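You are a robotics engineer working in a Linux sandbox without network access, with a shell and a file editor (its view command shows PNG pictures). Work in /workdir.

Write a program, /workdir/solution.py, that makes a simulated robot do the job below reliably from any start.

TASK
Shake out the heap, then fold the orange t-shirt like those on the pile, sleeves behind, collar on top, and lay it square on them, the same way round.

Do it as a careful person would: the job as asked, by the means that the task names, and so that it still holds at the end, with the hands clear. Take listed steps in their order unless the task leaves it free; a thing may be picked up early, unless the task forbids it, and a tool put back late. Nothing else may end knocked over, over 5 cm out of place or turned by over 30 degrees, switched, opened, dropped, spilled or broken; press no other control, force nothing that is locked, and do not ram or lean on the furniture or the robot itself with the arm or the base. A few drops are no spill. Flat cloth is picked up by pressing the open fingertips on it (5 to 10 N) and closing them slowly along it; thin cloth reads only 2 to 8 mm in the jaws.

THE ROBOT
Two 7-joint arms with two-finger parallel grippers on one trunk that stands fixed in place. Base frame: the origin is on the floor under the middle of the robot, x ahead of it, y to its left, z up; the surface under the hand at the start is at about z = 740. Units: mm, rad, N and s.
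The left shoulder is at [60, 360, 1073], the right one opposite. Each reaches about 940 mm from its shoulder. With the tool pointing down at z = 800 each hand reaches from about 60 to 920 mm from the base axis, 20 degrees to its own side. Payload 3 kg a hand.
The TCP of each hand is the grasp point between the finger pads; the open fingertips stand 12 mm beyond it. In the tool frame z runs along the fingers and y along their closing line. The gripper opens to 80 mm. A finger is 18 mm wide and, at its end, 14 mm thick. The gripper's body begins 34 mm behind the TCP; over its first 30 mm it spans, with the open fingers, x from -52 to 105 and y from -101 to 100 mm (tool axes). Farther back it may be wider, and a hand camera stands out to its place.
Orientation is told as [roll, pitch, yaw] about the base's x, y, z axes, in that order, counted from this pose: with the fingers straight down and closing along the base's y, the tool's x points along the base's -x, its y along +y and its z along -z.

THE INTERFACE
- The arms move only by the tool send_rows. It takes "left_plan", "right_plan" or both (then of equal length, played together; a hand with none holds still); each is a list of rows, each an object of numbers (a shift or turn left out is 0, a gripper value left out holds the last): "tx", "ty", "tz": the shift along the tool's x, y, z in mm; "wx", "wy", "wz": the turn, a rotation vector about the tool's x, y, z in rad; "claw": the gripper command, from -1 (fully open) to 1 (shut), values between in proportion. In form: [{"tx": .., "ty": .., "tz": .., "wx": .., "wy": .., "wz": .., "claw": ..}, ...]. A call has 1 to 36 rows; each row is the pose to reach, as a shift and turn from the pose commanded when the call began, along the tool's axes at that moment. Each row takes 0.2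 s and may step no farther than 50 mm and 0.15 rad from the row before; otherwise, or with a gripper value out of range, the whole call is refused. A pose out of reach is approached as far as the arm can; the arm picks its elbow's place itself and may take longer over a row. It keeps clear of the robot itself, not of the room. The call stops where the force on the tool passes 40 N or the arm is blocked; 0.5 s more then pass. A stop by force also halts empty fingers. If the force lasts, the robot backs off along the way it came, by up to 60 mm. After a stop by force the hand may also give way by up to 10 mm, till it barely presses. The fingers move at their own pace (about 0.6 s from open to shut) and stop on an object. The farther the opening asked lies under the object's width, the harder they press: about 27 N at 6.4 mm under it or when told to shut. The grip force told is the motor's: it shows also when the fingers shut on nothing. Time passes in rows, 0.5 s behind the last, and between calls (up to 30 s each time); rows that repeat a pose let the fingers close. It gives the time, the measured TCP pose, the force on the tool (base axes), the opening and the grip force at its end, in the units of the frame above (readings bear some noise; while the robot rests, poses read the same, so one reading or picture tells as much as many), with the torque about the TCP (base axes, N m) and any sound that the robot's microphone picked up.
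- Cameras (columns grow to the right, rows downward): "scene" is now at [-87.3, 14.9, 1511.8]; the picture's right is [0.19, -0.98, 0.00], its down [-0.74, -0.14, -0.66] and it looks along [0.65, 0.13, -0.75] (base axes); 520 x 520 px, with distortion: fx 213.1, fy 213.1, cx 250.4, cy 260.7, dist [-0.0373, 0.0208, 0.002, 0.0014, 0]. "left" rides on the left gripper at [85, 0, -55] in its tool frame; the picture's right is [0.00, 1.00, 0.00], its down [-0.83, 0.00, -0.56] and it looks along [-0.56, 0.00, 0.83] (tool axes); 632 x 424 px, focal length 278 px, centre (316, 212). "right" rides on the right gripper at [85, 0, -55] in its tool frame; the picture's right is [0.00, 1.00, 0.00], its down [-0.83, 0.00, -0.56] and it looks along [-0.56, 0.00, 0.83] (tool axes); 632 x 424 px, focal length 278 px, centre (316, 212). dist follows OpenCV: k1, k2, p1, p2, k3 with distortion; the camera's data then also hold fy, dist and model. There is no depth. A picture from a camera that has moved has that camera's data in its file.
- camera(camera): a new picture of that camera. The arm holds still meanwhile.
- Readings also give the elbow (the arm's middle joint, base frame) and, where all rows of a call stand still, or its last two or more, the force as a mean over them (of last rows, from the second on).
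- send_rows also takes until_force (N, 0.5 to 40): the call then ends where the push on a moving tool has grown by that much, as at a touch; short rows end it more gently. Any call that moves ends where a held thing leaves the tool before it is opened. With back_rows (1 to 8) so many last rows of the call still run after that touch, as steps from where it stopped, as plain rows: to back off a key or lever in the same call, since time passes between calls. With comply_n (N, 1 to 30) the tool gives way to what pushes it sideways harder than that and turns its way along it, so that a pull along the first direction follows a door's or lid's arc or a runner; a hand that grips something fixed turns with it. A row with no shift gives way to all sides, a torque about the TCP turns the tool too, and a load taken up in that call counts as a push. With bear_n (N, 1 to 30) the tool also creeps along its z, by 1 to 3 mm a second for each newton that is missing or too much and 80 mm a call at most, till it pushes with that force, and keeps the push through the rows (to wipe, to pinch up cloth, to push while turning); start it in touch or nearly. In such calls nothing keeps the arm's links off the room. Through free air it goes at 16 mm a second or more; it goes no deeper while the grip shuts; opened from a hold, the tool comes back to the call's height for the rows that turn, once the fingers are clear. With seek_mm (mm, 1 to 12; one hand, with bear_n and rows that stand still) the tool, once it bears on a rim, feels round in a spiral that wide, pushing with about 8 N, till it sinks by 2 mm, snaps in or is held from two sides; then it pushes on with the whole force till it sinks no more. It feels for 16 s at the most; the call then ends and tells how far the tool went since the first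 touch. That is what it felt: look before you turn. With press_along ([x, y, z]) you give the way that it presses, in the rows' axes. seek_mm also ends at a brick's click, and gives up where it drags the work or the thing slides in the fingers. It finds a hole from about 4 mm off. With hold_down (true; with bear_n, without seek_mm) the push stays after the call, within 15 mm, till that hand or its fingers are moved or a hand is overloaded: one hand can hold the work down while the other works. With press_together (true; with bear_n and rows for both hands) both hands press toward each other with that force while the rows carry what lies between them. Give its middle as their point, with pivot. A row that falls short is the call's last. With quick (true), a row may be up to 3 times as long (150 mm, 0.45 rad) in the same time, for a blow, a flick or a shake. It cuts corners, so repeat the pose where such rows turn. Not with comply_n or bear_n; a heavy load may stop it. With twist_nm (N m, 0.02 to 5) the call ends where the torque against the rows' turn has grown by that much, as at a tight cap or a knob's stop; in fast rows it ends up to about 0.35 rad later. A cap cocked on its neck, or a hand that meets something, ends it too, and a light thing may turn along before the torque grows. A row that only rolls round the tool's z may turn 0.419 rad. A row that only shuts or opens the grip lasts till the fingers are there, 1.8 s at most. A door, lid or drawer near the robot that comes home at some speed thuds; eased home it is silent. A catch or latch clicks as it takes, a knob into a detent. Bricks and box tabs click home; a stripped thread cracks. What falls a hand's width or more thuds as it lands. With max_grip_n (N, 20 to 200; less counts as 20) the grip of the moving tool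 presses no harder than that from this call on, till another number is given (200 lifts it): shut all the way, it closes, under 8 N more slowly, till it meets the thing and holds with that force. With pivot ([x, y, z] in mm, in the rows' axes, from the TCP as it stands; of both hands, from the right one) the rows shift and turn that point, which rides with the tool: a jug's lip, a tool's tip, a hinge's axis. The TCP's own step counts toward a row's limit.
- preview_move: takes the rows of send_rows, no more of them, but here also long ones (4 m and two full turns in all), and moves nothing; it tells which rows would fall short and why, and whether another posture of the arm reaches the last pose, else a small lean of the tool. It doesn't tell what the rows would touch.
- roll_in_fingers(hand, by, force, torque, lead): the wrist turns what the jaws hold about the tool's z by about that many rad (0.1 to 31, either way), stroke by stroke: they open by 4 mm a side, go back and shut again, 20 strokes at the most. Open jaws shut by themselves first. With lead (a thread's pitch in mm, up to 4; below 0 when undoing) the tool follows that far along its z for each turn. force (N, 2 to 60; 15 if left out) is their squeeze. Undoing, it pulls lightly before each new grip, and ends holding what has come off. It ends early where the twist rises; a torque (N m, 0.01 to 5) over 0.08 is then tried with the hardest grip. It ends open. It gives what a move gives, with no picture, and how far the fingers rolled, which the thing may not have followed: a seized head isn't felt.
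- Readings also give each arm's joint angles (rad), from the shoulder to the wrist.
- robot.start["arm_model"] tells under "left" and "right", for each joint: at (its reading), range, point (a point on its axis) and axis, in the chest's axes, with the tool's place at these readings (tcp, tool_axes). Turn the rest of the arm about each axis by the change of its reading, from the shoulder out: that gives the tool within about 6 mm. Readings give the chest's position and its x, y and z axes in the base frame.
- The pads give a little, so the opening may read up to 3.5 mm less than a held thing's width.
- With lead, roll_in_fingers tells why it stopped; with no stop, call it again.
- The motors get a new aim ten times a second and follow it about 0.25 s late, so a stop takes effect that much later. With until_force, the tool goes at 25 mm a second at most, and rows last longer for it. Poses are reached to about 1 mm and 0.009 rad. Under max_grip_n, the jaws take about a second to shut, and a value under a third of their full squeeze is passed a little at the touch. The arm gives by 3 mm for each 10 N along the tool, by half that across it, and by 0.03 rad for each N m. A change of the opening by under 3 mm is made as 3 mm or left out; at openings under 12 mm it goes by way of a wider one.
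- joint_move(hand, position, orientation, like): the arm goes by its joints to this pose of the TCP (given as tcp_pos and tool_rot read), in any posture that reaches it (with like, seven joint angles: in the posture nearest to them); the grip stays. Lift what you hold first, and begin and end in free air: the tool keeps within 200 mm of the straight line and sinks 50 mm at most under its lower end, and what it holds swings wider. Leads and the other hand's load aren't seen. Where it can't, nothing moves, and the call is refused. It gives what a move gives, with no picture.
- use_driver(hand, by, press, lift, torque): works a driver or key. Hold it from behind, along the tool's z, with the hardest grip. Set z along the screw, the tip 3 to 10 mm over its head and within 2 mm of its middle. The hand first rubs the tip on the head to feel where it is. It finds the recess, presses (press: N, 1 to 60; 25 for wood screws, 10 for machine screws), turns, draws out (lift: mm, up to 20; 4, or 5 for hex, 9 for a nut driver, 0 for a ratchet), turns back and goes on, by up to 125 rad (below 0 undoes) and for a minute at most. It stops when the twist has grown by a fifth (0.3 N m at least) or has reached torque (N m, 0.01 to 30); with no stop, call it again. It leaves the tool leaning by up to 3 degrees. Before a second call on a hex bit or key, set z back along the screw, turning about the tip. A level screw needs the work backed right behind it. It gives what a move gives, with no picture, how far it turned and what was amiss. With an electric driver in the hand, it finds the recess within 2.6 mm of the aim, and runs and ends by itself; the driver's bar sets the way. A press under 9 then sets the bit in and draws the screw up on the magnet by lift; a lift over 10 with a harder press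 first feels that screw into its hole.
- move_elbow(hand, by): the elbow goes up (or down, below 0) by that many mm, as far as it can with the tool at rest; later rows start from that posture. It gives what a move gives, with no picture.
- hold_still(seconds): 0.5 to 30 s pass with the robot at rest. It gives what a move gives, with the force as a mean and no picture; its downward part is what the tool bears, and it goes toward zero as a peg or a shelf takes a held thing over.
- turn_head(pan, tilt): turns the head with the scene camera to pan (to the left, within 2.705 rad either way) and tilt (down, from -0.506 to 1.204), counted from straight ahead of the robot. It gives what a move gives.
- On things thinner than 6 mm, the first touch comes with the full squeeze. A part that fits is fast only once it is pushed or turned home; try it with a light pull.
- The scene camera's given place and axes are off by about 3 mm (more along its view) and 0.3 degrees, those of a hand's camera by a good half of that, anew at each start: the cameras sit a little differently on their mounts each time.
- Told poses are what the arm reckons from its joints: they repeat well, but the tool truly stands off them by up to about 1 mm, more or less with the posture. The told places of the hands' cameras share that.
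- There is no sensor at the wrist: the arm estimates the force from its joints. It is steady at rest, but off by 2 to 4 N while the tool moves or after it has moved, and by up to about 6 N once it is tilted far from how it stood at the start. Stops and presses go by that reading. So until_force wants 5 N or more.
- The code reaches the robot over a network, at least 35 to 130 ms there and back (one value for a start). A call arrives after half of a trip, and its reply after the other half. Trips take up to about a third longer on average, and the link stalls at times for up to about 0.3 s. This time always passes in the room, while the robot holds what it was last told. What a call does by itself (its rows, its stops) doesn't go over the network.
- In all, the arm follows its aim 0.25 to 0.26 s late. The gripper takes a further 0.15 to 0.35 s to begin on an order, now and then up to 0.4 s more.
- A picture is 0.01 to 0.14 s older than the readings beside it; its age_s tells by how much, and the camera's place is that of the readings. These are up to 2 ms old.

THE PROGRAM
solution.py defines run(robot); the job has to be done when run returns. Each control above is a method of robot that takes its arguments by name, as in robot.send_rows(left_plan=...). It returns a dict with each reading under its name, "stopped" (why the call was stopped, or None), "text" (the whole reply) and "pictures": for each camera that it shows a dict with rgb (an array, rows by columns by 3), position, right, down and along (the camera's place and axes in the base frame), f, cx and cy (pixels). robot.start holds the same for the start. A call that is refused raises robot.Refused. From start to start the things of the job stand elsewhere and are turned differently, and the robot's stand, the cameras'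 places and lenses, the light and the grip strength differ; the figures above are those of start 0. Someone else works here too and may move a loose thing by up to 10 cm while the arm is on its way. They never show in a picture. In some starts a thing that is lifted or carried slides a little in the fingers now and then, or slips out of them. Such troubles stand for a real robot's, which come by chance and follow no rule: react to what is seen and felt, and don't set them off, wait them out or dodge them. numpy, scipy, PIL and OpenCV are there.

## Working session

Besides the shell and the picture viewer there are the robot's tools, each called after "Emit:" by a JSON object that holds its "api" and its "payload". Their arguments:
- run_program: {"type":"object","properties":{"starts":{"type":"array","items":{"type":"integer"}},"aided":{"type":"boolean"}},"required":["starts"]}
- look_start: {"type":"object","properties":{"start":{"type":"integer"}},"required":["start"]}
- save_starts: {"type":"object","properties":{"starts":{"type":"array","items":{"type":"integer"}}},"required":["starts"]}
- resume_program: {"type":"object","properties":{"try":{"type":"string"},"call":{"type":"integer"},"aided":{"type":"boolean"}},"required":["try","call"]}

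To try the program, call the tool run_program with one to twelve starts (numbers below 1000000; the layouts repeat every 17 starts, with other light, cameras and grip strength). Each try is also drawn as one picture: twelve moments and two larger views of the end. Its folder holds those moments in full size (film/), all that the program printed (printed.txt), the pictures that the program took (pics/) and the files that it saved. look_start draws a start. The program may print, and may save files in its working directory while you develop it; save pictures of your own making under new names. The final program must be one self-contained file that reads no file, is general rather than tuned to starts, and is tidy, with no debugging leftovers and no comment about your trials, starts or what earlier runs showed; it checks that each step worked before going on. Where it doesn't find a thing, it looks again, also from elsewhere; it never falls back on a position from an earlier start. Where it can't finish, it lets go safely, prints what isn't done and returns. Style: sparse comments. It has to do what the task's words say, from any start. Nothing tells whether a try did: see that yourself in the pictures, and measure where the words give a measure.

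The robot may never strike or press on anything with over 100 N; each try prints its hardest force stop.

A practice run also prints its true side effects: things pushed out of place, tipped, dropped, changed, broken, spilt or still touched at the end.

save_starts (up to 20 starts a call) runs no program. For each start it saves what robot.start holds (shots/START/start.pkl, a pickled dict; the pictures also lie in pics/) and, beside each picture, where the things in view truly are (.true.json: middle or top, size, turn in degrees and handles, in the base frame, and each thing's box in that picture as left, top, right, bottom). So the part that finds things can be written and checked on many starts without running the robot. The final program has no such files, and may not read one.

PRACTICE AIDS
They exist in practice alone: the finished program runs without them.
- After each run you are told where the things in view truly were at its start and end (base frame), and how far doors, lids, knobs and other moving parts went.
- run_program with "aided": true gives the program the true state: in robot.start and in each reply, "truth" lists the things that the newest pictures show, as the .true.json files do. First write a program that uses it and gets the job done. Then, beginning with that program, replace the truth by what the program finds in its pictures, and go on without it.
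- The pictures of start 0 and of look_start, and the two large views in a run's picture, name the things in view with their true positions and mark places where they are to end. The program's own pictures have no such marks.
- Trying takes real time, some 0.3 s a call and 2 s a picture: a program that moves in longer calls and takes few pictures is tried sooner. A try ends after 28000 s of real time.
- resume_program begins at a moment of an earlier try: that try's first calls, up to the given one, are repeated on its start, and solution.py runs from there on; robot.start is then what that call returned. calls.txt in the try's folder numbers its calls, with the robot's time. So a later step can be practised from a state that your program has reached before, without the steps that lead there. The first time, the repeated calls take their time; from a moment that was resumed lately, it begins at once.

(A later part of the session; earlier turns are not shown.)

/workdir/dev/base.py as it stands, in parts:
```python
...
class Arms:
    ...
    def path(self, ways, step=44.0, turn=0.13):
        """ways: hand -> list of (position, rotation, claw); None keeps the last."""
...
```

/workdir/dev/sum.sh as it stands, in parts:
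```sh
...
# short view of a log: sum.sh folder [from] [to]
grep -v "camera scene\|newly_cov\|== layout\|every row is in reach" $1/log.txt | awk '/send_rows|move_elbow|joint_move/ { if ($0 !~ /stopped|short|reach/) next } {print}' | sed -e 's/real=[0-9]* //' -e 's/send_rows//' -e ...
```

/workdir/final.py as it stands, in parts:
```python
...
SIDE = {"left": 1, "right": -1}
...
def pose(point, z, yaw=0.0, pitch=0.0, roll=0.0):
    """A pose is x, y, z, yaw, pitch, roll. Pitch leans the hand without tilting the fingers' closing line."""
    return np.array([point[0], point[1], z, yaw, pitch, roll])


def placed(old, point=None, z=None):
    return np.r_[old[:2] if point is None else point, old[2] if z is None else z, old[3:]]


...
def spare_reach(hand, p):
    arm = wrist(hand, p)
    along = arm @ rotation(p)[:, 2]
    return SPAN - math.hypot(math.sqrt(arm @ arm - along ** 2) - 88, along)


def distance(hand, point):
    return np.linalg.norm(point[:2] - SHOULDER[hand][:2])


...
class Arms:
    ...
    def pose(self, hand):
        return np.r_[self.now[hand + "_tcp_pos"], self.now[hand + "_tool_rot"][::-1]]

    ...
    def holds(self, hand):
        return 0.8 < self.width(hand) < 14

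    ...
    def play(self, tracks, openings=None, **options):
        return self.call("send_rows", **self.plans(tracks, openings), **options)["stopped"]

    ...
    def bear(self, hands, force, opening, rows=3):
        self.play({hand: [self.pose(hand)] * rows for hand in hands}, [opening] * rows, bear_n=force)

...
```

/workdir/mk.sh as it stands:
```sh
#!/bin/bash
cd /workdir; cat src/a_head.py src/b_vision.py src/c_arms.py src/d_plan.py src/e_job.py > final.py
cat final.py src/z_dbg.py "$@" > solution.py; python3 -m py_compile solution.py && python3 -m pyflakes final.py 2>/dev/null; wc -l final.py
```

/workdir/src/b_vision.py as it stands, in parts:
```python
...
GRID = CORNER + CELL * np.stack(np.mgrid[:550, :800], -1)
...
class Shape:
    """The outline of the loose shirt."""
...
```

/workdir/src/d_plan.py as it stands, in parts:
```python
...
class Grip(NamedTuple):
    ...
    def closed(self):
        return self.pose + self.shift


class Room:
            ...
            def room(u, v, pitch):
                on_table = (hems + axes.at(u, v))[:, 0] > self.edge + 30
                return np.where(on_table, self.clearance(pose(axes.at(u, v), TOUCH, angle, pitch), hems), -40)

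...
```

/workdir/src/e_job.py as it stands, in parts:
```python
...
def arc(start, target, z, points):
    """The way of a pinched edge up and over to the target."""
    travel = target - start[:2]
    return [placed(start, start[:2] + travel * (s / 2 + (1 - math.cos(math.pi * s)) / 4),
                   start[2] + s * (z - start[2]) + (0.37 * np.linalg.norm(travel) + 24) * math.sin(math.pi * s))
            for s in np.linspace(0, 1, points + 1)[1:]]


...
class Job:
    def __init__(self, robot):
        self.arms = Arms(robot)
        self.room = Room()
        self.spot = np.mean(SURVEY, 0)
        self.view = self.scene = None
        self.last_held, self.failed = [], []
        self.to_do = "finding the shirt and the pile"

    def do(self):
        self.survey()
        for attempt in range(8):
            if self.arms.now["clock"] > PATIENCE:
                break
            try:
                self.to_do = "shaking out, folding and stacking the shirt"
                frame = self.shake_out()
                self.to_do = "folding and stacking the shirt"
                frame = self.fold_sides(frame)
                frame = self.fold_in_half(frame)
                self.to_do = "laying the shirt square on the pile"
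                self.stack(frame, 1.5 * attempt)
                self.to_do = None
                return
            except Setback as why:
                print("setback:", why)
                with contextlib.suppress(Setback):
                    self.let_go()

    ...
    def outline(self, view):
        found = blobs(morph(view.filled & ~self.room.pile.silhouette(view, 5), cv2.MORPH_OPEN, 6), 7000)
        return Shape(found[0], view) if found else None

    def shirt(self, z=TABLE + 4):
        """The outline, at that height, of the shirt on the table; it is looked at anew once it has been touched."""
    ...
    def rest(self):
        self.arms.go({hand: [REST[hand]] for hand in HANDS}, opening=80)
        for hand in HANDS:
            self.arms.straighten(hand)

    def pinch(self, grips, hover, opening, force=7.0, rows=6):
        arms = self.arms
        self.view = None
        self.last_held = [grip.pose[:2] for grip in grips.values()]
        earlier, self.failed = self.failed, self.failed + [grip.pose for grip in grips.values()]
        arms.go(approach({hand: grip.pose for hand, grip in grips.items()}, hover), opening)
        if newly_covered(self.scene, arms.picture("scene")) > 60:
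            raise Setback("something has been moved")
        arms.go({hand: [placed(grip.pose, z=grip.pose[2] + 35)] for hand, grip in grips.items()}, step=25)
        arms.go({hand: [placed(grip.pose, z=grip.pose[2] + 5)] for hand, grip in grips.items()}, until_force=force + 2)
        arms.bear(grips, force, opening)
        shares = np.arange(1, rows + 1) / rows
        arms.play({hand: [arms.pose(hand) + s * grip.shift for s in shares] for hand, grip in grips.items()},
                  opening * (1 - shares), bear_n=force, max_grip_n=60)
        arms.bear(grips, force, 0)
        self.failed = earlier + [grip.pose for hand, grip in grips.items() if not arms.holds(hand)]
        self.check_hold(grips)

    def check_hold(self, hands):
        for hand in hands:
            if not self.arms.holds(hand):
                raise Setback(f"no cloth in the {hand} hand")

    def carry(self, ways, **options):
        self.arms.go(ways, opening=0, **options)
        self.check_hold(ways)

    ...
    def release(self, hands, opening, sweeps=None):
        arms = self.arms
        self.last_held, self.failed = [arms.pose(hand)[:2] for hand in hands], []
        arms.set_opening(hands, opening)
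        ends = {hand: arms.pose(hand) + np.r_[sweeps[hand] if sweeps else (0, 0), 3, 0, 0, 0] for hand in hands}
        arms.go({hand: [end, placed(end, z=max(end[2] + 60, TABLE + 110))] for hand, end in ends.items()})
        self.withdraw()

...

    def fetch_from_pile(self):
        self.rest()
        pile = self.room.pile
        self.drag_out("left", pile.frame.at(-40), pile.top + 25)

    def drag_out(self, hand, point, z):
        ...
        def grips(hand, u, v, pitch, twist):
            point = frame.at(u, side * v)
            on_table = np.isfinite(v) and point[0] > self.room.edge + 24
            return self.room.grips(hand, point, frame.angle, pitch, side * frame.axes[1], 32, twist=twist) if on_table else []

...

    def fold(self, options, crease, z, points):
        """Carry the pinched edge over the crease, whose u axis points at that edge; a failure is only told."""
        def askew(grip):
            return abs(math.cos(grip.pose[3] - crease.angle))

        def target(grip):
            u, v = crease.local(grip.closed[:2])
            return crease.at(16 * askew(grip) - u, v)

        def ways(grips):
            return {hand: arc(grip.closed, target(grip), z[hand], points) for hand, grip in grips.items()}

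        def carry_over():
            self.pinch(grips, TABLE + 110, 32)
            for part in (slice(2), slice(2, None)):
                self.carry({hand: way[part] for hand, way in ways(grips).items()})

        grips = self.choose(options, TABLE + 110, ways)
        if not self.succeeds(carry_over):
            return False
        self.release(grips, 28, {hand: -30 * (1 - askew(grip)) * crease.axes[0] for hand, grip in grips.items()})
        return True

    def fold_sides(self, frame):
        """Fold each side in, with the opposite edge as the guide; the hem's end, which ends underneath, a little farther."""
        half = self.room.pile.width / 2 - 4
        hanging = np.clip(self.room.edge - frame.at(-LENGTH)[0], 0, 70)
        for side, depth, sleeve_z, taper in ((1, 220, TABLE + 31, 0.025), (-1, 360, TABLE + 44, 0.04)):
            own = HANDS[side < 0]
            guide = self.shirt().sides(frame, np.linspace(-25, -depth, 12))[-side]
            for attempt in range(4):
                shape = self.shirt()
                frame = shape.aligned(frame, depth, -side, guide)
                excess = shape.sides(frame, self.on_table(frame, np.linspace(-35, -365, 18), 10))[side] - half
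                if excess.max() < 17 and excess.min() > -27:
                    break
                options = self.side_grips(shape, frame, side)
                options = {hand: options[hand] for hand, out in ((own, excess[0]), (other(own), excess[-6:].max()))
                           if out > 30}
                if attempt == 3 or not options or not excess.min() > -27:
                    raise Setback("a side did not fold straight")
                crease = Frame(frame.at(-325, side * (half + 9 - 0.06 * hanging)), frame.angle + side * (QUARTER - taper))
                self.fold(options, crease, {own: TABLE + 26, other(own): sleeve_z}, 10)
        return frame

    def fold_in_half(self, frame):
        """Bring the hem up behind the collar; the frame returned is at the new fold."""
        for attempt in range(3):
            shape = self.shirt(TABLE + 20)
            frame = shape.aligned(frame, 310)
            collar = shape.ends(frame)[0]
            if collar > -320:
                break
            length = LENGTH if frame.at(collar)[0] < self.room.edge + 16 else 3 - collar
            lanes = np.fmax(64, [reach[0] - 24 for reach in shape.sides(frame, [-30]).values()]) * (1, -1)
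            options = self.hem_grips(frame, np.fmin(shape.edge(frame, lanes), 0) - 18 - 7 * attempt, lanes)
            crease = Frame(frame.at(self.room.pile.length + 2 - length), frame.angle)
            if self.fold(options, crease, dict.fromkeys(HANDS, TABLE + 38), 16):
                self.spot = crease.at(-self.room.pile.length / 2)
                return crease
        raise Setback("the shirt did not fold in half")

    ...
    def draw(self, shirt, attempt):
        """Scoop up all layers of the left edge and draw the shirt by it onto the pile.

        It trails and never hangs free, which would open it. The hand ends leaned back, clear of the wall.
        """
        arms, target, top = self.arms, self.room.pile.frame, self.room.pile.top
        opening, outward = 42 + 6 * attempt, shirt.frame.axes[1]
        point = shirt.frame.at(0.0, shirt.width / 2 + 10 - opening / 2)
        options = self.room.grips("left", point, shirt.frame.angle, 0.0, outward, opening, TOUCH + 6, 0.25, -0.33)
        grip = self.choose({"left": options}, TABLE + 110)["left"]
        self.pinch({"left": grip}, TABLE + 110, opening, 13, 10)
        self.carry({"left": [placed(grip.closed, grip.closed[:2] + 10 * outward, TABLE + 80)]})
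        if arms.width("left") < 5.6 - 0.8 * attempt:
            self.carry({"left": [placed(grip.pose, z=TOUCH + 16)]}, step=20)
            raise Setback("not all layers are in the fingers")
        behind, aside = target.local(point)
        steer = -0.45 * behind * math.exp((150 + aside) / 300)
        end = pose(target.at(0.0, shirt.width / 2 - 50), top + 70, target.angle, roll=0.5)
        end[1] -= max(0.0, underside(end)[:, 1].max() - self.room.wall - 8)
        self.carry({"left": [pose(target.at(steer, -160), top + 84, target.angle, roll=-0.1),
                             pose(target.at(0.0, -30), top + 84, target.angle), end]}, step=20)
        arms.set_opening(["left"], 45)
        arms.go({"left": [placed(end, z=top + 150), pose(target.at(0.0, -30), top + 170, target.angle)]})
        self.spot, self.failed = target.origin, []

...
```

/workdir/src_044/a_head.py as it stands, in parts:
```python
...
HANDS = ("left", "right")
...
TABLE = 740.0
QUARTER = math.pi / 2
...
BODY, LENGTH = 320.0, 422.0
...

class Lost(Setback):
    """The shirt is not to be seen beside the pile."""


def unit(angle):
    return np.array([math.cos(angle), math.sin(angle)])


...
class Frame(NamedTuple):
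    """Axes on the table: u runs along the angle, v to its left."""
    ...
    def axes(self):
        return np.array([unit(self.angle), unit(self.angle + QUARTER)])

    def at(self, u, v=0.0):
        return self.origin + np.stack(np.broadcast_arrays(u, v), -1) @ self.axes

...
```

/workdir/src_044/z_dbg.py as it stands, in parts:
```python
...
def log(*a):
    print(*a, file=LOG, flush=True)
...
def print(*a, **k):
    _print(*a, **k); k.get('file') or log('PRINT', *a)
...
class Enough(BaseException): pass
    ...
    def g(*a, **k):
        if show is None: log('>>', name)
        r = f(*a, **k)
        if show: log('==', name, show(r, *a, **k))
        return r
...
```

View /workdir/v/out.png

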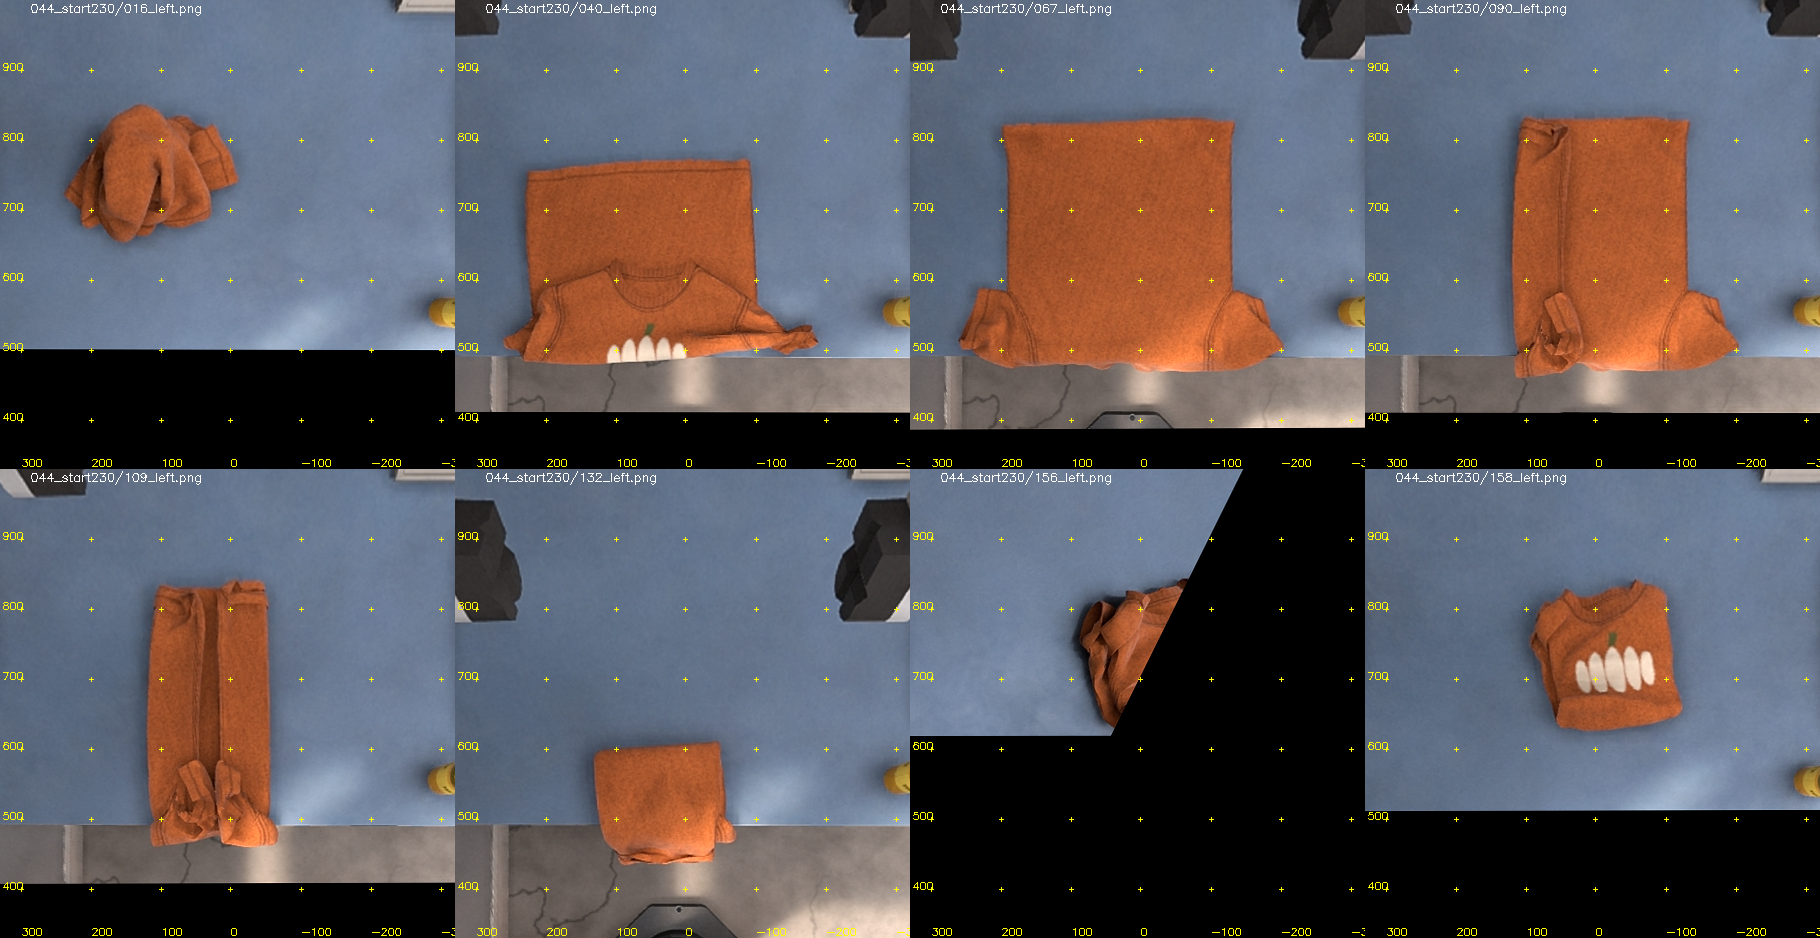

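```bash
cd /workdir; cat > dev/half.py <<'E'
import sys,re
for run in sys.argv[1:]:
    L=open(run+'/log.txt').read().replace('np.float64','').split('\n'); st=0
    for l in L:
        v=[float(x) for x in re.findall(r'-?\d+\.?\d*',l)]
        if l.startswith('== layout'): lay=v
        if l.startswith('>> fold_in_half'): st=1; ws=[]; fs=[]
        if st==1 and l.startswith('== aligned'): a=v
        if st==1 and re.search(r"\{'bear_n': 7.0\}",l): w=re.findall(r' w(\S+) g(\d+)',l); ws.append(w)
        if st==1 and l.startswith('>> stack'): st=2
        if st==2 and l.startswith('== aligned'):
            print(run[5:],'over',round(lay[3]-a[0]+422),'grips',ws[1::2],'skew %.2f'%(v[2]-a[2]),'shift',round(v[1]-a[1]),'fold at',round(a[0]-v[0]),'len',v[3],end=' '); st=3; continue
        if st==3 and l.startswith('== aligned'): print('| up len',v[3],'w',[int(x+y) for x,y in zip(v[6:15:2],v[27:36:2])]); st=0
    if st==3: print()
E
python3 dev/half.py runs/04[234]*
```

```text
042_start171 over -93 grips [[('3.6', '29'), ('2.2', '30')]] skew 0.00 shift 2 fold at 200 len -229.0 | up len -233.0 w [177, 171, 178, 184, 167]
042_start174 over 75 grips [[('3.8', '8'), ('1.9', '44')]] skew 0.03 shift 4 fold at 196 len -189.0 | up len -231.0 w [181, 181, 184, 189, 187]
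042_start176 over 86 grips [[('5.0', '6'), ('6.7', '16')]] skew 0.05 shift 36 fold at 206 len -188.0 | up len -209.0 w [174, 176, 186, 190, 180]
042_start177 over -46 grips [[('6.7', '5'), ('3.8', '23')]] skew 0.00 shift 4 fold at 208 len -220.0 | up len -217.0 w [165, 177, 185, 189, 169]
042_start178 over 69 grips [[('5.6', '5'), ('4.2', '29')]] skew 0.02 shift 2 fold at 204 len -202.0 | up len -211.0 w [182, 182, 183, 186, 180]
042_start180 over 8 grips [[('5.2', '11'), ('6.5', '9')]] skew -0.01 shift -4 fold at 209 len -214.0 | up len -214.0 w [177, 179, 179, 183, 167]
042_start182 over -132 grips [[('4.2', '27'), ('5.3', '28')]] skew -0.01 shift 0 fold at 203 len -213.0 | up len -207.0 w [170, 168, 170, 178, 165]
042_start183 over -32 grips [[('4.5', '34'), ('5.4', '4')]] skew 0.01 shift 5 fold at 209 len -216.0 | up len -212.0 w [168, 167, 173, 179, 160]
042_start185 over 90 grips [[('4.2', '4'), ('4.2', '27')]] skew -0.05 shift -4 fold at 205 len -183.0 | up len -208.0 w [178, 174, 177, 185, 175]
042_start186 over -29 grips [[('5.1', '25'), ('6.1', '9')]] skew 0.01 shift 0 fold at 206 len -212.0 | up len -214.0 w [171, 169, 170, 177, 159]
043_start204 over -29 grips [[('6.7', '12'), ('7.0', '23')]] skew 0.01 shift 5 fold at 210 len -211.0 | up len -222.0 w [180, 192, 203, 211, 213]
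043_start205 over -62 grips [[('7.0', '7'), ('7.6', '17')]] skew -0.01 shift 5 fold at 191 len -214.0 | up len -214.0 w [176, 172, 182, 172, 167]
043_start206 over 78 grips [[('2.4', '36'), ('6.0', '6')]] skew 0.04 shift 9 fold at 220 len -175.0 | up len -214.0 w [190, 189, 192, 200, 186]
043_start207 over -20 grips [[('4.2', '3'), ('6.4', '12')]] skew -0.01 shift -4 fold at 197 len -217.0 | up len -219.0 w [177, 171, 177, 183, 171]
043_start208 over 82 grips [[('4.7', '5'), ('2.2', '27')]] skew 0.02 shift -4 fold at 189 len -181.0 | up len -237.0 w [196, 197, 200, 199, 192]
043_start211 over -31 grips [[('4.6', '6'), ('7.3', '14')]] skew -0.01 shift -3 fold at 193 len -216.0 | up len -214.0 w [179, 175, 177, 175, 163]
043_start213 over 82 grips [[('4.6', '8'), ('4.6', '5')]] skew -0.01 shift 1 fold at 201 len -190.0 | up len -223.0 w [191, 195, 201, 207, 193]
043_start214 over 23 grips [[('4.2', '4'), ('7.2', '11')]] skew -0.01 shift 1 fold at 202 len -214.0 | up len -209.0 w [182, 181, 184, 194, 188]
043_start217 over -25 grips [[('2.7', '26'), ('4.6', '27')]] skew -0.03 shift -1 fold at 210 len -207.0 | up len -212.0 w [182, 181, 184, 182, 172]
043_start218 over 23 grips [[('7.2', '9'), ('5.5', '5')]] skew 0.01 shift 2 fold at 208 len -211.0 | up len -212.0 w [180, 178, 174, 176, 176]
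043_start220 over -26 grips [[('4.7', '5'), ('2.7', '21')]] skew 0.03 shift -2 fold at 205 len -214.0 | up len -215.0 w [184, 182, 188, 186, 175]
044_start221 over -19 grips [[('5.8', '8'), ('2.9', '42')]] skew -0.02 shift -7 fold at 201 len -215.0 | up len -219.0 w [173, 169, 176, 183, 174]
044_start222 over -55 grips [[('7.2', '6'), ('6.1', '5')]] skew -0.02 shift -9 fold at 202 len -211.0 | up len -210.0 w [168, 169, 177, 184, 172]
044_start223 over 57 grips [[('5.8', '6'), ('3.7', '15')]] skew 0.00 shift -1 fold at 200 len -203.0 | up len -224.0 w [167, 169, 175, 181, 176]
044_start226 over 72 grips [[('4.4', '38'), ('4.1', '10')]] skew 0.01 shift 12 fold at 208 len -191.0 | up len -216.0 w [177, 179, 183, 184, 175]
044_start227 over 83 grips [[('3.7', '33'), ('4.8', '33')]] skew 0.03 shift 25 fold at 207 len -183.0 | up len -219.0 w [172, 170, 180, 186, 193]
044_start229 over 48 grips [[('2.9', '40'), ('3.2', '39')]] skew -0.01 shift -1 fold at 197 len -212.0 | up len -223.0 w [182, 182, 186, 186, 171]
044_start230 over 95 grips [[('6.5', '10'), ('2.7', '27')]] skew 0.21 shift 21 fold at 220 len -172.0 | up len -199.0 w [175, 178, 186, 196, 168]
044_start232 over -25 grips [[('6.1', '7'), ('5.1', '7')]] skew -0.02 shift -4 fold at 202 len -215.0 | up len -215.0 w [170, 167, 168, 182, 178]
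044_start233 over -35 grips [[('3.3', '41'), ('8.2', '10')]] skew 0.00 shift 2 fold at 202 len -215.0 | up len -219.0 w [162, 160, 173, 174, 172]
044_start235 over 32 grips [[('2.9', '32'), ('2.4', '32')]] skew -0.02 shift -7 fold at 195 len -223.0 | up len -222.0 w [164, 170, 174, 178, 176]
044_start236 over 89 grips [[('6.3', '8'), ('8.1', '4')]] skew 0.02 shift 3 fold at 212 len -172.0 | up len -219.0 w [179, 179, 184, 192, 186]
```

```bash
cd /workdir; for r in 044_start230 044_start227 042_start176 044_start236; do echo $r; awk '/>> fold_in_half/{f=1} />> stack/{f=0} f' runs/$r/log.txt | grep -v "preview\|motif\|newly" | sed 's/ real=[0-9]*//; s/np.float64//g' | tail -n +8 | cut -c1-250; done
```

```text
044_start230
95 send_rows {'bear_n': 7.0} t=186.4 l:[803, 92, 760] y-1.57 p-0.30 w31.9 g0 Fz6 Ey300 q0.3 r:[803, -34, 757] y1.57 p-0.30 w31.5 g0 Fz4 Ey-258 q0.2 
96 send_rows {'bear_n': 7.0, 'max_grip_n': 60} t=188.7 l:[790, 92, 759] y-1.57 p-0.29 w6.5 g10 Fz8 Ey304 q0.3 r:[790, -34, 756] y1.57 p-0.30 w2.7 g27 Fz5 Ey-262 q0.2 
97 send_rows {'bear_n': 7.0} t=189.9 l:[790, 92, 760] y-1.57 p-0.29 w6.5 g10 Fz7 Ey304 q0.3 r:[790, -34, 756] y1.57 p-0.30 w2.7 g27 Fz8 Ey-262 q0.2 
98 send_rows  t=191.4 l:[761, 94, 807] y-1.57 p-0.31 w4.9 g27 Fz1 Ey319 q0.4 r:[761, -34, 806] y1.57 p-0.30 w2.7 g27 Fz0 Ey-274 q0.3 
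99 move_elbow {'hand': 'left', 'by': 200} t=192.5 l:[762, 94, 807] y-1.57 p-0.30 w4.9 g27 Fz0 Ey297 q0.2 r:[761, -34, 806] y1.57 p-0.30 w2.7 g27 Fz1 Ey-274 q0.3 
100 send_rows  t=194.4 l:[631, 93, 906] y-1.57 p-0.30 w4.9 g27 Fz0 Ey316 q0.3 r:[631, -34, 907] y1.56 p-0.30 w2.7 g27 Fz2 Ey-299 q0.3 
101 send_rows  t=196.6 l:[475, 95, 778] y-1.58 p-0.30 w4.9 g27 Fz1 Ey306 q0.5 r:[475, -33, 778] y1.57 p-0.30 w2.7 g27 Fz1 Ey-283 q0.4 
102 send_rows  t=197.8 l:[476, 95, 778] y-1.57 p-0.30 w27.7 g0 Fz-0 Ey305 q0.5 r:[476, -33, 777] y1.57 p-0.30 w27.4 g0 Fz1 Ey-283 q0.4 
103 send_rows  t=199.7 l:[447, 96, 850] y-1.57 p-0.30 w27.7 g0 Fz1 Ey314 q0.6 r:[446, -33, 851] y1.57 p-0.30 w27.4 g0 Fz-0 Ey-296 q0.5 
104 send_rows  t=202.2 l:[446, 95, 940] y-1.58 p-0.30 w80.2 g0 Fz-1 Ey315 q0.6 r:[446, -33, 939] y1.56 p-0.30 w80.2 g0 Fz1 Ey-307 q0.6 
105 send_rows  t=205.4 l:[479, 300, 1060] y0.01 p0.00 w80.2 g0 Fz-0 Ey283 q0.6 r:[440, -341, 1080] y-0.00 p-0.01 w80.2 g0 Fz-0 Ey-285 q0.4 
106 joint_move {'hand': 'left'} t=207.2 l:[480, 300, 1060] y0.00 p0.00 w80.2 g0 Fz2 Ey364 q0.0 r:[440, -340, 1081] y0.00 p-0.01 w80.2 g0 Fz-1 Ey-285 q0.4 
107 joint_move {'hand': 'right'} t=209.5 l:[480, 300, 1060] y0.00 p0.00 w80.2 g0 Fz2 Ey363 q0.0 r:[440, -340, 1081] y0.00 p-0.01 w80.2 g0 Fz0 Ey-363 q0.0 
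044_start227
93 send_rows {'bear_n': 7.0} t=184.0 l:[824, 85, 758] y-1.48 p-0.30 w32.3 g0 Fz6 Ey292 q0.4 r:[812, -40, 757] y1.47 p-0.31 w32.2 g0 Fz5 Ey-259 q0.2 
94 send_rows {'bear_n': 7.0, 'max_grip_n': 60} t=185.8 l:[810, 84, 758] y-1.48 p-0.30 w3.7 g33 Fz9 Ey303 q0.4 r:[798, -38, 757] y1.47 p-0.31 w4.8 g33 Fz7 Ey-264 q0.2 
95 send_rows {'bear_n': 7.0} t=187.0 l:[810, 84, 758] y-1.48 p-0.30 w3.7 g33 Fz7 Ey303 q0.4 r:[798, -38, 757] y1.47 p-0.31 w4.8 g33 Fz6 Ey-264 q0.2 
96 send_rows  t=188.2 l:[783, 87, 811] y-1.47 p-0.30 w3.5 g33 Fz2 Ey325 q0.5 r:[768, -37, 809] y1.47 p-0.30 w4.8 g33 Fz2 Ey-274 q0.2 
97 move_elbow {'hand': 'left', 'by': 200} t=189.2 l:[783, 87, 811] y-1.47 p-0.30 w3.5 g33 Fz2 Ey313 q0.4 r:[768, -37, 808] y1.47 p-0.30 w4.8 g33 Fz1 Ey-274 q0.2 
98 send_rows  t=191.0 l:[647, 101, 910] y-1.48 p-0.30 w3.5 g33 Fz3 Ey344 q0.5 r:[634, -23, 912] y1.47 p-0.29 w4.6 g33 Fz0 Ey-292 q0.3 
99 move_elbow {'hand': 'left', 'by': 200} t=192.2 l:[647, 101, 910] y-1.48 p-0.30 w3.5 g32 Fz2 Ey311 q0.2 r:[634, -23, 912] y1.47 p-0.29 w4.6 g33 Fz1 Ey-292 q0.3 
100 send_rows  t=194.0 l:[513, 115, 830] y-1.47 p-0.30 w3.5 g33 Fz3 Ey312 q0.4 r:[497, -10, 831] y1.47 p-0.30 w4.6 g33 Fz1 Ey-281 q0.4 
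101 send_rows  t=195.1 l:[486, 117, 779] y-1.48 p-0.30 w3.5 g33 Fz1 Ey312 q0.5 r:[472, -6, 778] y1.47 p-0.30 w4.6 g32 Fz-1 Ey-265 q0.4 
102 send_rows  t=196.3 l:[486, 117, 779] y-1.48 p-0.30 w27.5 g0 Fz1 Ey312 q0.5 r:[472, -6, 778] y1.47 p-0.30 w27.7 g0 Fz-1 Ey-265 q0.4 
103 send_rows  t=197.5 l:[462, 120, 849] y-1.48 p-0.30 w27.5 g0 Fz1 Ey315 q0.5 r:[442, -4, 849] y1.46 p-0.30 w27.7 g0 Fz1 Ey-284 q0.5 
104 send_rows  t=199.4 l:[463, 120, 939] y-1.48 p-0.30 w79.5 g0 Fz3 Ey320 q0.5 r:[442, -3, 941] y1.46 p-0.30 w80.0 g0 Fz2 Ey-300 q0.5 
105 send_rows  t=202.4 l:[479, 300, 1060] y0.00 p0.00 w79.5 g0 Fz0 Ey296 q0.5 r:[440, -341, 1079] y0.00 p0.00 w80.0 g0 Fz2 Ey-309 q0.3 
106 joint_move {'hand': 'left'} t=204.9 l:[479, 301, 1060] y0.00 p0.00 w79.5 g0 Fz2 Ey364 q0.0 r:[441, -340, 1079] y0.00 p0.00 w80.0 g0 Fz2 Ey-309 q0.3 
107 joint_move {'hand': 'right'} t=206.2 l:[480, 300, 1060] y0.00 p0.00 w79.5 g0 Fz1 Ey363 q0.0 r:[441, -340, 1079] y0.00 p0.00 w80.0 g0 Fz1 Ey-365 q-0.0 
042_start176
91 send_rows {'bear_n': 7.0} t=176.7 l:[820, 83, 759] y-1.51 p-0.30 w32.4 g0 Fz7 Ey290 q0.4 r:[803, -50, 758] y1.42 p-0.30 w31.9 g0 Fz8 Ey-255 q0.1 
92 send_rows {'bear_n': 7.0, 'max_grip_n': 60} t=178.5 l:[806, 82, 759] y-1.51 p-0.30 w5.0 g7 Fz8 Ey302 q0.4 r:[789, -48, 759] y1.42 p-0.30 w7.0 g16 Fz7 Ey-254 q0.1 
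93 send_rows {'bear_n': 7.0} t=179.6 l:[806, 82, 759] y-1.51 p-0.30 w5.0 g6 Fz7 Ey302 q0.4 r:[789, -48, 759] y1.42 p-0.30 w6.7 g16 Fz7 Ey-254 q0.1 
94 send_rows  t=180.7 l:[778, 86, 808] y-1.52 p-0.29 w4.8 g5 Fz1 Ey322 q0.4 r:[760, -46, 806] y1.43 p-0.30 w6.7 g15 Fz1 Ey-258 q0.1 
95 move_elbow {'hand': 'left', 'by': 200} t=181.8 l:[778, 86, 808] y-1.52 p-0.29 w4.8 g5 Fz1 Ey303 q0.3 r:[760, -46, 806] y1.43 p-0.30 w6.7 g15 Fz0 Ey-258 q0.1 
96 send_rows  t=184.3 l:[650, 104, 907] y-1.51 p-0.30 w4.8 g5 Fz-0 Ey333 q0.4 r:[629, -26, 910] y1.42 p-0.30 w6.7 g16 Fz-0 Ey-273 q0.2 
97 move_elbow {'hand': 'left', 'by': 200} t=185.1 l:[650, 104, 907] y-1.51 p-0.30 w4.8 g5 Fz-0 Ey333 q0.4 r:[629, -26, 910] y1.42 p-0.30 w6.7 g15 Fz-0 Ey-273 q0.2 
98 send_rows  t=186.9 l:[519, 124, 828] y-1.51 p-0.30 w4.8 g5 Fz1 Ey337 q0.5 r:[496, -7, 830] y1.43 p-0.30 w6.7 g15 Fz-3 Ey-256 q0.2 
99 send_rows  t=187.9 l:[495, 128, 779] y-1.52 p-0.29 w4.8 g5 Fz2 Ey335 q0.5 r:[470, -3, 778] y1.42 p-0.30 w6.7 g15 Fz1 Ey-244 q0.3 
100 send_rows  t=189.1 l:[494, 128, 779] y-1.51 p-0.29 w27.6 g0 Fz1 Ey335 q0.5 r:[470, -3, 778] y1.42 p-0.30 w27.6 g0 Fz1 Ey-244 q0.3 
101 send_rows  t=191.0 l:[470, 132, 850] y-1.51 p-0.29 w27.6 g0 Fz1 Ey336 q0.7 r:[441, 1, 850] y1.42 p-0.30 w27.6 g0 Fz-1 Ey-263 q0.3 
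102 send_rows  t=192.7 l:[470, 132, 940] y-1.51 p-0.29 w79.7 g0 Fz0 Ey315 q0.7 r:[441, 2, 940] y1.42 p-0.30 w79.9 g0 Fz-1 Ey-295 q0.3 
103 send_rows  t=196.0 l:[481, 300, 1059] y-0.00 p0.00 w79.7 g0 Fz1 Ey258 q0.7 r:[440, -341, 1079] y0.00 p-0.01 w79.9 g0 Fz-1 Ey-353 q0.1 
104 joint_move {'hand': 'left'} t=197.9 l:[481, 300, 1059] y-0.00 p-0.00 w79.7 g0 Fz1 Ey351 q0.1 r:[440, -340, 1079] y0.01 p-0.01 w79.9 g0 Fz-2 Ey-353 q0.1 
044_start236
94 send_rows {'bear_n': 7.0} t=171.0 l:[807, 76, 758] y-1.56 p-0.30 w31.8 g0 Fz7 Ey288 q0.3 r:[807, -51, 758] y1.57 p-0.30 w32.2 g1 Fz5 Ey-265 q0.2 
95 send_rows {'bear_n': 7.0, 'max_grip_n': 60} t=172.7 l:[794, 75, 758] y-1.56 p-0.30 w6.3 g8 Fz6 Ey294 q0.3 r:[793, -49, 758] y1.58 p-0.30 w8.1 g4 Fz6 Ey-270 q0.2 
96 send_rows {'bear_n': 7.0} t=173.9 l:[794, 74, 758] y-1.56 p-0.30 w6.3 g8 Fz8 Ey294 q0.3 r:[794, -49, 758] y1.58 p-0.30 w8.1 g4 Fz8 Ey-269 q0.2 
97 send_rows  t=175.3 l:[763, 77, 805] y-1.57 p-0.30 w5.5 g5 Fz-1 Ey309 q0.4 r:[765, -52, 807] y1.57 p-0.30 w5.5 g26 Fz0 Ey-282 q0.3 
98 move_elbow {'hand': 'left', 'by': 200} t=176.4 l:[764, 77, 806] y-1.57 p-0.30 w5.5 g5 Fz-1 Ey281 q0.2 r:[765, -52, 807] y1.57 p-0.30 w5.5 g25 Fz2 Ey-282 q0.3 
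99 send_rows  t=178.1 l:[635, 76, 906] y-1.57 p-0.29 w5.5 g6 Fz-2 Ey300 q0.2 r:[636, -52, 906] y1.57 p-0.30 w5.5 g25 Fz2 Ey-306 q0.4 
100 send_rows  t=180.4 l:[477, 75, 779] y-1.57 p-0.30 w5.5 g5 Fz-0 Ey291 q0.4 r:[478, -53, 778] y1.58 p-0.30 w5.5 g25 Fz-0 Ey-294 q0.5 
101 send_rows  t=181.6 l:[477, 75, 779] y-1.57 p-0.30 w28.5 g0 Fz-1 Ey291 q0.4 r:[478, -53, 778] y1.58 p-0.30 w27.8 g0 Fz0 Ey-294 q0.5 
102 send_rows  t=182.7 l:[446, 75, 849] y-1.57 p-0.30 w28.5 g0 Fz-0 Ey299 q0.5 r:[448, -54, 849] y1.58 p-0.30 w27.8 g0 Fz2 Ey-308 q0.6 
103 send_rows  t=184.4 l:[447, 75, 941] y-1.56 p-0.30 w79.5 g0 Fz-1 Ey315 q0.4 r:[448, -53, 941] y1.58 p-0.30 w79.9 g0 Fz1 Ey-310 q0.7 
104 send_rows  t=187.7 l:[480, 300, 1060] y0.00 p0.01 w79.5 g0 Fz0 Ey314 q0.4 r:[440, -340, 1080] y-0.00 p0.00 w79.9 g0 Fz-0 Ey-274 q0.5 
105 joint_move {'hand': 'left'} t=189.1 l:[480, 300, 1060] y0.00 p0.01 w79.5 g0 Fz0 Ey363 q0.0 r:[440, -340, 1080] y-0.00 p0.00 w79.9 g0 Fz0 Ey-274 q0.5 
106 joint_move {'hand': 'right'} t=190.7 l:[480, 300, 1060] y0.00 p0.01 w79.5 g0 Fz0 Ey363 q0.0 r:[440, -340, 1080] y-0.00 p0.00 w79.9 g0 Fz-1 Ey-364 q0.0 
```

```bash
cd /workdir; cat > /tmp/r.py <<'E'
import sys; sys.path.insert(0,'/workdir')
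import final as F, numpy as np
for hand,y in (('left',65),('left',95),('right',-35),('right',-65)):
    for turn,lean in ((0,-0.3),(0,-0.42),(0.2,-0.3),(-0.2,-0.3),(0.2,-0.42),(-0.2,-0.42),(0.4,-0.42),(-0.4,-0.42)):
        xs=np.arange(760,900.); ok=[x for x in xs if F.spare_reach(hand,F.pose((x,y),755,-F.SIDE[hand]*F.QUARTER+turn,lean))>=0]
        print(hand,y,turn,lean,max(ok),round(F.distance(hand,np.array([max(ok),y]))),end=' | ')
    print()
E
python3 /tmp/r.py; grep -h "== layout" runs/044*/log.txt | sort | uniq -c | sed 's/np.float64//'; for r in runs/044*; do echo $r $(grep -m1 "== layout" $r/log.txt) $(awk '/>> fold_sides/{f=1} f&&/== aligned/{print substr($0,1,50); exit}' $r/log.txt); done
```

```text
left 65 0 -0.3 819.0 814 | left 65 0 -0.42 823.0 818 | left 65 0.2 -0.3 829.0 824 | left 65 -0.2 -0.3 807.0 803 | left 65 0.2 -0.42 837.0 831 | left 65 -0.2 -0.42 808.0 804 | left 65 0.4 -0.42 849.0 842 | left 65 -0.4 -0.42 792.0 789 | 
left 95 0 -0.3 827.0 811 | left 95 0 -0.42 831.0 815 | left 95 0.2 -0.3 838.0 822 | left 95 -0.2 -0.3 816.0 801 | left 95 0.2 -0.42 845.0 829 | left 95 -0.2 -0.42 816.0 801 | left 95 0.4 -0.42 858.0 841 | left 95 -0.4 -0.42 800.0 786 | 
right -35 0 -0.3 808.0 816 | right -35 0 -0.42 814.0 821 | right -35 0.2 -0.3 797.0 805 | right -35 -0.2 -0.3 819.0 826 | right -35 0.2 -0.42 799.0 807 | right -35 -0.2 -0.42 828.0 834 | right -35 0.4 -0.42 782.0 792 | right -35 -0.4 -0.42 839.0 844 | 
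right -65 0 -0.3 819.0 814 | right -65 0 -0.42 823.0 818 | right -65 0.2 -0.3 807.0 803 | right -65 -0.2 -0.3 829.0 824 | right -65 0.2 -0.42 808.0 804 | right -65 -0.2 -0.42 837.0 831 | right -65 0.4 -0.42 792.0 789 | right -65 -0.4 -0.42 849.0 842 | 
      2 == layout (([727, 85], 0.0), 'edge', 254.0, 'wall', 640.0)
      2 == layout (([727, 90], 0.0), 'edge', 254.0, 'wall', 640.0)
      2 == layout (([749, 170], 0.0), 'edge', 392.0, 'wall', 918.0)
      2 == layout (([749, 175], 0.0), 'edge', 392.0, 'wall', 918.0)
      4 == layout (([783, 90], 0.0), 'edge', 396.0, 'wall', 644.0)
      4 == layout (([789, 0], 0.0), 'edge', 342.0, 'wall', 592.0)
      4 == layout (([793, 0], 0.0), 'edge', 346.0, 'wall', 590.0)
      4 == layout (([803, -15], 0.0), 'edge', 346.0, 'wall', 588.0)
      2 == layout (([803, 10], 0.0), 'edge', 446.0, 'wall', 586.0)
      4 == layout (([806, -40], 0.0), 'edge', 444.0, 'wall', 538.0)
      2 == layout (([823, 15], 0.0), 'edge', 446.0, 'wall', 586.0)
      4 == layout (([829, 10], 0.0), 'edge', 492.0, 'wall', 588.0)
      4 == layout (([831, 35], 0.0), 'edge', 494.0, 'wall', 576.0)
      2 == layout (([833, 15], -0.1), 'edge', 496.0, 'wall', 916.0)
      2 == layout (([833, 20], -0.1), 'edge', 496.0, 'wall', 916.0)
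      2 == layout (([867, 0], 0.0), 'edge', 254.0, 'wall', 934.0)
runs/044_start221 == layout (([793, 0], 0.0), 'edge', 346.0, 'wall', 590.0) == aligned (([786, 1], np.float64(0.021)), 'ends',
runs/044_start222 == layout (([727, 90], 0.0), 'edge', 254.0, 'wall', 640.0) == aligned (([729, 86], np.float64(0.027)), 'ends'
runs/044_start223 == layout (([806, -40], 0.0), 'edge', 444.0, 'wall', 538.0) == aligned (([808, -38], np.float64(-0.02)), 'ends
runs/044_start225 == layout (([867, 0], 0.0), 'edge', 254.0, 'wall', 934.0)
runs/044_start226 == layout (([749, 175], 0.0), 'edge', 392.0, 'wall', 918.0) == aligned (([743, 172], np.float64(-0.072)), 'end
runs/044_start227 == layout (([833, 15], -0.1), 'edge', 496.0, 'wall', 916.0) == aligned (([835, 19], np.float64(-0.1)), 'ends',
runs/044_start229 == layout (([803, 10], 0.0), 'edge', 446.0, 'wall', 586.0) == aligned (([825, 18], np.float64(-0.004)), 'ends
runs/044_start230 == layout (([831, 35], 0.0), 'edge', 494.0, 'wall', 576.0) == aligned (([827, 33], np.float64(0.009)), 'ends'
runs/044_start232 == layout (([789, 0], 0.0), 'edge', 342.0, 'wall', 592.0) == aligned (([785, -1], np.float64(-0.005)), 'ends
runs/044_start233 == layout (([803, -15], 0.0), 'edge', 346.0, 'wall', 588.0) == aligned (([797, -16], np.float64(0.005)), 'ends
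runs/044_start235 == layout (([783, 90], 0.0), 'edge', 396.0, 'wall', 644.0) == aligned (([789, 90], np.float64(-0.003)), 'ends
runs/044_start236 == layout (([829, 10], 0.0), 'edge', 492.0, 'wall', 588.0) == aligned (([825, 12], np.float64(0.003)), 'ends'
```

```bash
cd /workdir; python3 - <<'E'
p='src/a_head.py'; s=open(p).read()
s=s.replace('''class Lost(Setback):
    """The shirt is not to be seen beside the pile."""
''','''class Lost(Setback):
    """The shirt is not to be seen beside the pile."""


class Hopeless(Exception):
    """The job cannot go on."""
''')
open(p,'w').write(s)
p='src/e_job.py'; s=open(p).read()
def rep(a,b):
    global s
    assert s.count(a)==1,(s.count(a),a)
    s=s.replace(a,b)
rep('''        self.last_held, self.failed = [], []
        self.to_do''','''        self.last_held, self.failed = [], []
        self.stacked = False
        self.to_do''')
rep('''        return Shape(found[0], view) if found else None
''','''        return next((Shape(blob, view) for blob in found if GRID[blob][:, 0].max() > self.room.edge + 20), None)
''')
rep('''        arms.bear(grips, force, opening)
        shares = np.arange(1, rows + 1) / rows
        arms.play({hand: [arms.pose(hand) + s * grip.shift for s in shares] for hand, grip in grips.items()},
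                  opening * (1 - shares), bear_n=force, max_grip_n=60)
        arms.bear(grips, force, 0)
        self.failed = earlier + [grip.pose for hand, grip in grips.items() if not arms.holds(hand)]
        self.check_hold(grips)
''','''        self.close_along(grips, opening, force, rows)
        self.failed = earlier + [grip.pose for hand, grip in grips.items() if not arms.holds(hand)]
        self.check_hold(grips)

    def close_along(self, grips, opening, force, rows):
        """Press on the cloth and close slowly; after a stop by force, go on from where the fingers are."""
        arms = self.arms
        arms.bear(grips, force, opening)
        goals = {hand: arms.pose(hand) + grip.shift for hand, grip in grips.items()}
        for _ in range(3):
            tracks = {hand: np.linspace(arms.pose(hand), goal, rows + 1)[1:] for hand, goal in goals.items()}
            if not arms.play(tracks, np.linspace(opening, 0, rows + 1)[1:], bear_n=force, max_grip_n=60):
                break
            opening, force = min(map(arms.width, grips)), 0.8 * force
            arms.bear(grips, force, opening)
        arms.bear(grips, force, 0)
''')
rep('''        self.last_held, self.failed = [arms.pose(hand)[:2] for hand in hands], []
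''','''        self.last_held, self.failed, self.stacked = [arms.pose(hand)[:2] for hand in hands], [], False
''')
rep('''    def fetch_from_pile(self):
        self.rest()
''','''    def fetch_from_pile(self):
        if not self.stacked:
            raise Hopeless("the shirt is not on the table")
        self.rest()
''')
rep('''    def fold(self, options, crease, z, points):
        """Carry the pinched edge over the crease, whose u axis points at that edge; a failure is only told."""
''','''    def fold(self, options, crease, z, points, pull=0.0):
        """Carry the pinched edge over the crease, whose u axis points at that edge; a failure is only told.

        With a pull, the shirt and its crease are first drawn that far along this axis.
        """
''')
rep('''            return crease.at(16 * askew(grip) - u, v)

        def ways(grips):
            return {hand: arc(grip.closed, target(grip), z[hand], points) for hand, grip in grips.items()}
''','''            return crease.at(16 * askew(grip) - u + pull, v)

        def way(hand, grip):
            start = placed(grip.closed, grip.closed[:2] + pull * crease.axes[0])
            return [placed(start, z=start[2] + 22)] * bool(pull) + arc(start, target(grip), z[hand], points)

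        def ways(grips):
            return {hand: way(hand, grip) for hand, grip in grips.items()}
''')
rep('''                self.carry({hand: way[part] for hand, way in ways(grips).items()})''','''                self.carry({hand: poses[part] for hand, poses in ways(grips).items()})''')
rep('''        """Fold each side in, with the opposite edge as the guide; the hem's end, which ends underneath, a little farther."""
        half = self.room.pile.width / 2 - 4
        hanging = np.clip(self.room.edge - frame.at(-LENGTH)[0], 0, 70)
        for side, depth, sleeve_z, taper in ((1, 220, TABLE + 31, 0.025), (-1, 360, TABLE + 44, 0.04)):
''','''        """Fold each side in, with the opposite edge as the guide; the hem's end, which ends underneath, a little farther.

        The right side goes first: it trails when the shirt is drawn onto the pile, and the left one holds it then.
        """
        half = self.room.pile.width / 2 - 4
        slack = 0.1 * self.hanging(frame)
        for side, depth, sleeve_z, taper in ((-1, 220, TABLE + 31, 0.03), (1, 360, TABLE + 44, 0.035)):
''')
rep('''                crease = Frame(frame.at(-325, side * (half + 9 - 0.06 * hanging)), frame.angle + side * (QUARTER - taper))
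''','''                crease = Frame(frame.at(-325, side * (half + 9 - slack)), frame.angle + side * (QUARTER - taper + slack / 500))
''')
rep('''    def fold_sides(self, frame):''','''    def hanging(self, frame):
        """How much of the collar's end hangs over the table's edge, given the frame at the hem."""
        return float(np.clip(self.room.edge - frame.at(-LENGTH)[0], 0, 70))

    def fold_sides(self, frame):''')
rep('''            if self.fold(options, crease, dict.fromkeys(HANDS, TABLE + 38), 16):
                self.spot = crease.at(-self.room.pile.length / 2)
                return crease
''','''            pull = self.hanging(frame) * (self.hanging(frame) > 30)
            if self.fold(options, crease, dict.fromkeys(HANDS, TABLE + 38), 16, pull):
                self.spot = crease.at(pull - self.room.pile.length / 2)
                return Frame(crease.at(pull), crease.angle)
''')
rep("point = shirt.frame.at(0.0, shirt.width / 2 + 10 - opening / 2)","point = shirt.frame.at(5.0, shirt.width / 2 + 10 - opening / 2)")
rep("end = pose(target.at(0.0, shirt.width / 2 - 50)","end = pose(target.at(7.0, shirt.width / 2 - 50)")
rep('''        self.carry({"left": [pose(target.at(steer, -160), top + 84, target.angle, roll=-0.1),
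                             pose(target.at(0.0, -30), top + 84, target.angle), end]}, step=20)
''','''        self.stacked = True
        self.carry({"left": [pose(target.at(5 + steer, -160), top + 84, target.angle, roll=-0.1),
                             pose(target.at(7.0, -30), top + 84, target.angle), end]}, step=20)
''')
rep('''    except Setback as why:
        print("giving up:", why)''','''    except (Setback, Hopeless) as why:
        print("giving up:", why)''')
open(p,'w').write(s)
E
./mk.sh dev/one.py; cat dev/o3.py | head -60
```

```text
1305 final.py
from off import *
import re
done={}
for d in sorted(glob.glob('/workdir/runs/03[23]_*')):
    n=int(d.split('start')[1]); L=n%17
    if L in done: continue
    done[L]=d.split('/')[-1]
for L in sorted(done):
    job,m,_=job_for(done[L]); r=job.room
    t=time.time(); h=r.layout(); t1=time.time()-t; l=r.landing()
    print(L,done[L],'edge',r.edge,'wall',round(r.wall),'pile',r.pile.frame.origin.round(),round(r.pile.frame.angle,2),'hem',h.origin,h.angle,'collar-edge',round(h.origin[0]-422-r.edge),'| landing',l.origin.round(),round(l.angle,2),r.pile.frame.local(l.origin).round(),round(t1,1))
```

```bash
cd /workdir/dev; timeout 500 python3 o3.py 2>&1 | tail -20
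```

```text
0 032_start51 edge 346.0 wall 589 pile [547. 415.] -0.39 hem [793.   0.] 0.0 collar-edge 25 | landing [509.  85.] -0.3 [  90. -320.] 0.1
1 032_start52 edge 248.0 wall 640 pile [545. 479.] -0.32 hem [727.  80.] 0.0 collar-edge 57 | landing [472.  39.] -0.3 [  70. -440.] 0.2
2 032_start53 edge 442.0 wall 535 pile [711. 284.] 0.02 hem [819. -10.] 0.0 collar-edge -45 | landing [717. -36.] 0.02 [  -0. -320.] 0.2
3 032_start54 edge 344.0 wall 538 pile [640. 295.] -0.35 hem [811. -45.] 0.0 collar-edge 45 | landing [531.  -6.] -0.3 [  -0. -320.] 0.2
4 032_start55 edge 498.0 wall 586 pile [784. 362.] 0.24 hem [835.  20.] 0.0 collar-edge -85 | landing [748. -48.] 0.15 [-130. -390.] 0.2
5 032_start56 edge 397.0 wall 786 pile [580. 596.] 0.35 hem [754. 170.] 0.0 collar-edge -65 | landing [701.  65.] 0.15 [ -70. -540.] 0.2
6 032_start57 edge 498.0 wall 585 pile [666. 430.] -0.02 hem [835.  20.] -0.1 collar-edge -85 | landing [661. 110.] -0.02 [   0. -320.] 0.2
7 032_start58 edge 253.0 wall 540 pile [449. 347.] 0.29 hem [712. -80.] 0.0 collar-edge 37 | landing [542.  41.] 0.15 [  -0. -320.] 0.2
8 032_start59 edge 445.0 wall 583 pile [732. 330.] 0.27 hem [802.  15.] 0.0 collar-edge -65 | landing [750. -38.] 0.15 [ -80. -360.] 0.2
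9 032_start60 edge 494.0 wall 583 pile [804. 460.] 0.09 hem [831.  40.] 0.0 collar-edge -85 | landing [748. -27.] 0.09 [-100. -480.] 0.2
10 032_start61 edge 392.0 wall 534 pile [707. 341.] 0.28 hem [819. -20.] 0.0 collar-edge 5 | landing [753. -41.] 0.15 [ -60. -380.] 0.2
11 032_start62 edge 347.0 wall 580 pile [613. 395.] 0.2 hem [789.   5.] 0.0 collar-edge 20 | landing [677.  82.] 0.15 [  -0. -320.] 0.1
12 033_start63 edge 342.0 wall 593 pile [612. 333.] -0.11 hem [794. -20.] 0.0 collar-edge 30 | landing [578.  15.] -0.11 [  -0. -320.] 0.1
13 033_start64 edge 344.0 wall 533 pile [557. 270.] 0.32 hem [756. -30.] 0.1 collar-edge -10 | landing [658. -34.] 0.15 [  -0. -320.] 0.1
14 033_start65 edge 393.0 wall 639 pile [665. 510.] 0.01 hem [785.  90.] 0.0 collar-edge -30 | landing [669. 160.] 0.01 [   0. -350.] 0.2
15 033_start66 edge 494.0 wall 591 pile [800. 331.] -0.3 hem [831.   5.] 0.0 collar-edge -85 | landing [707.  25.] -0.3 [   0. -320.] 0.2
16 033_start67 edge 348.0 wall 537 pile [650. 347.] -0.57 hem [800. -20.] 0.0 collar-edge 30 | landing [511.  55.] -0.3 [  40. -320.] 0.2
```

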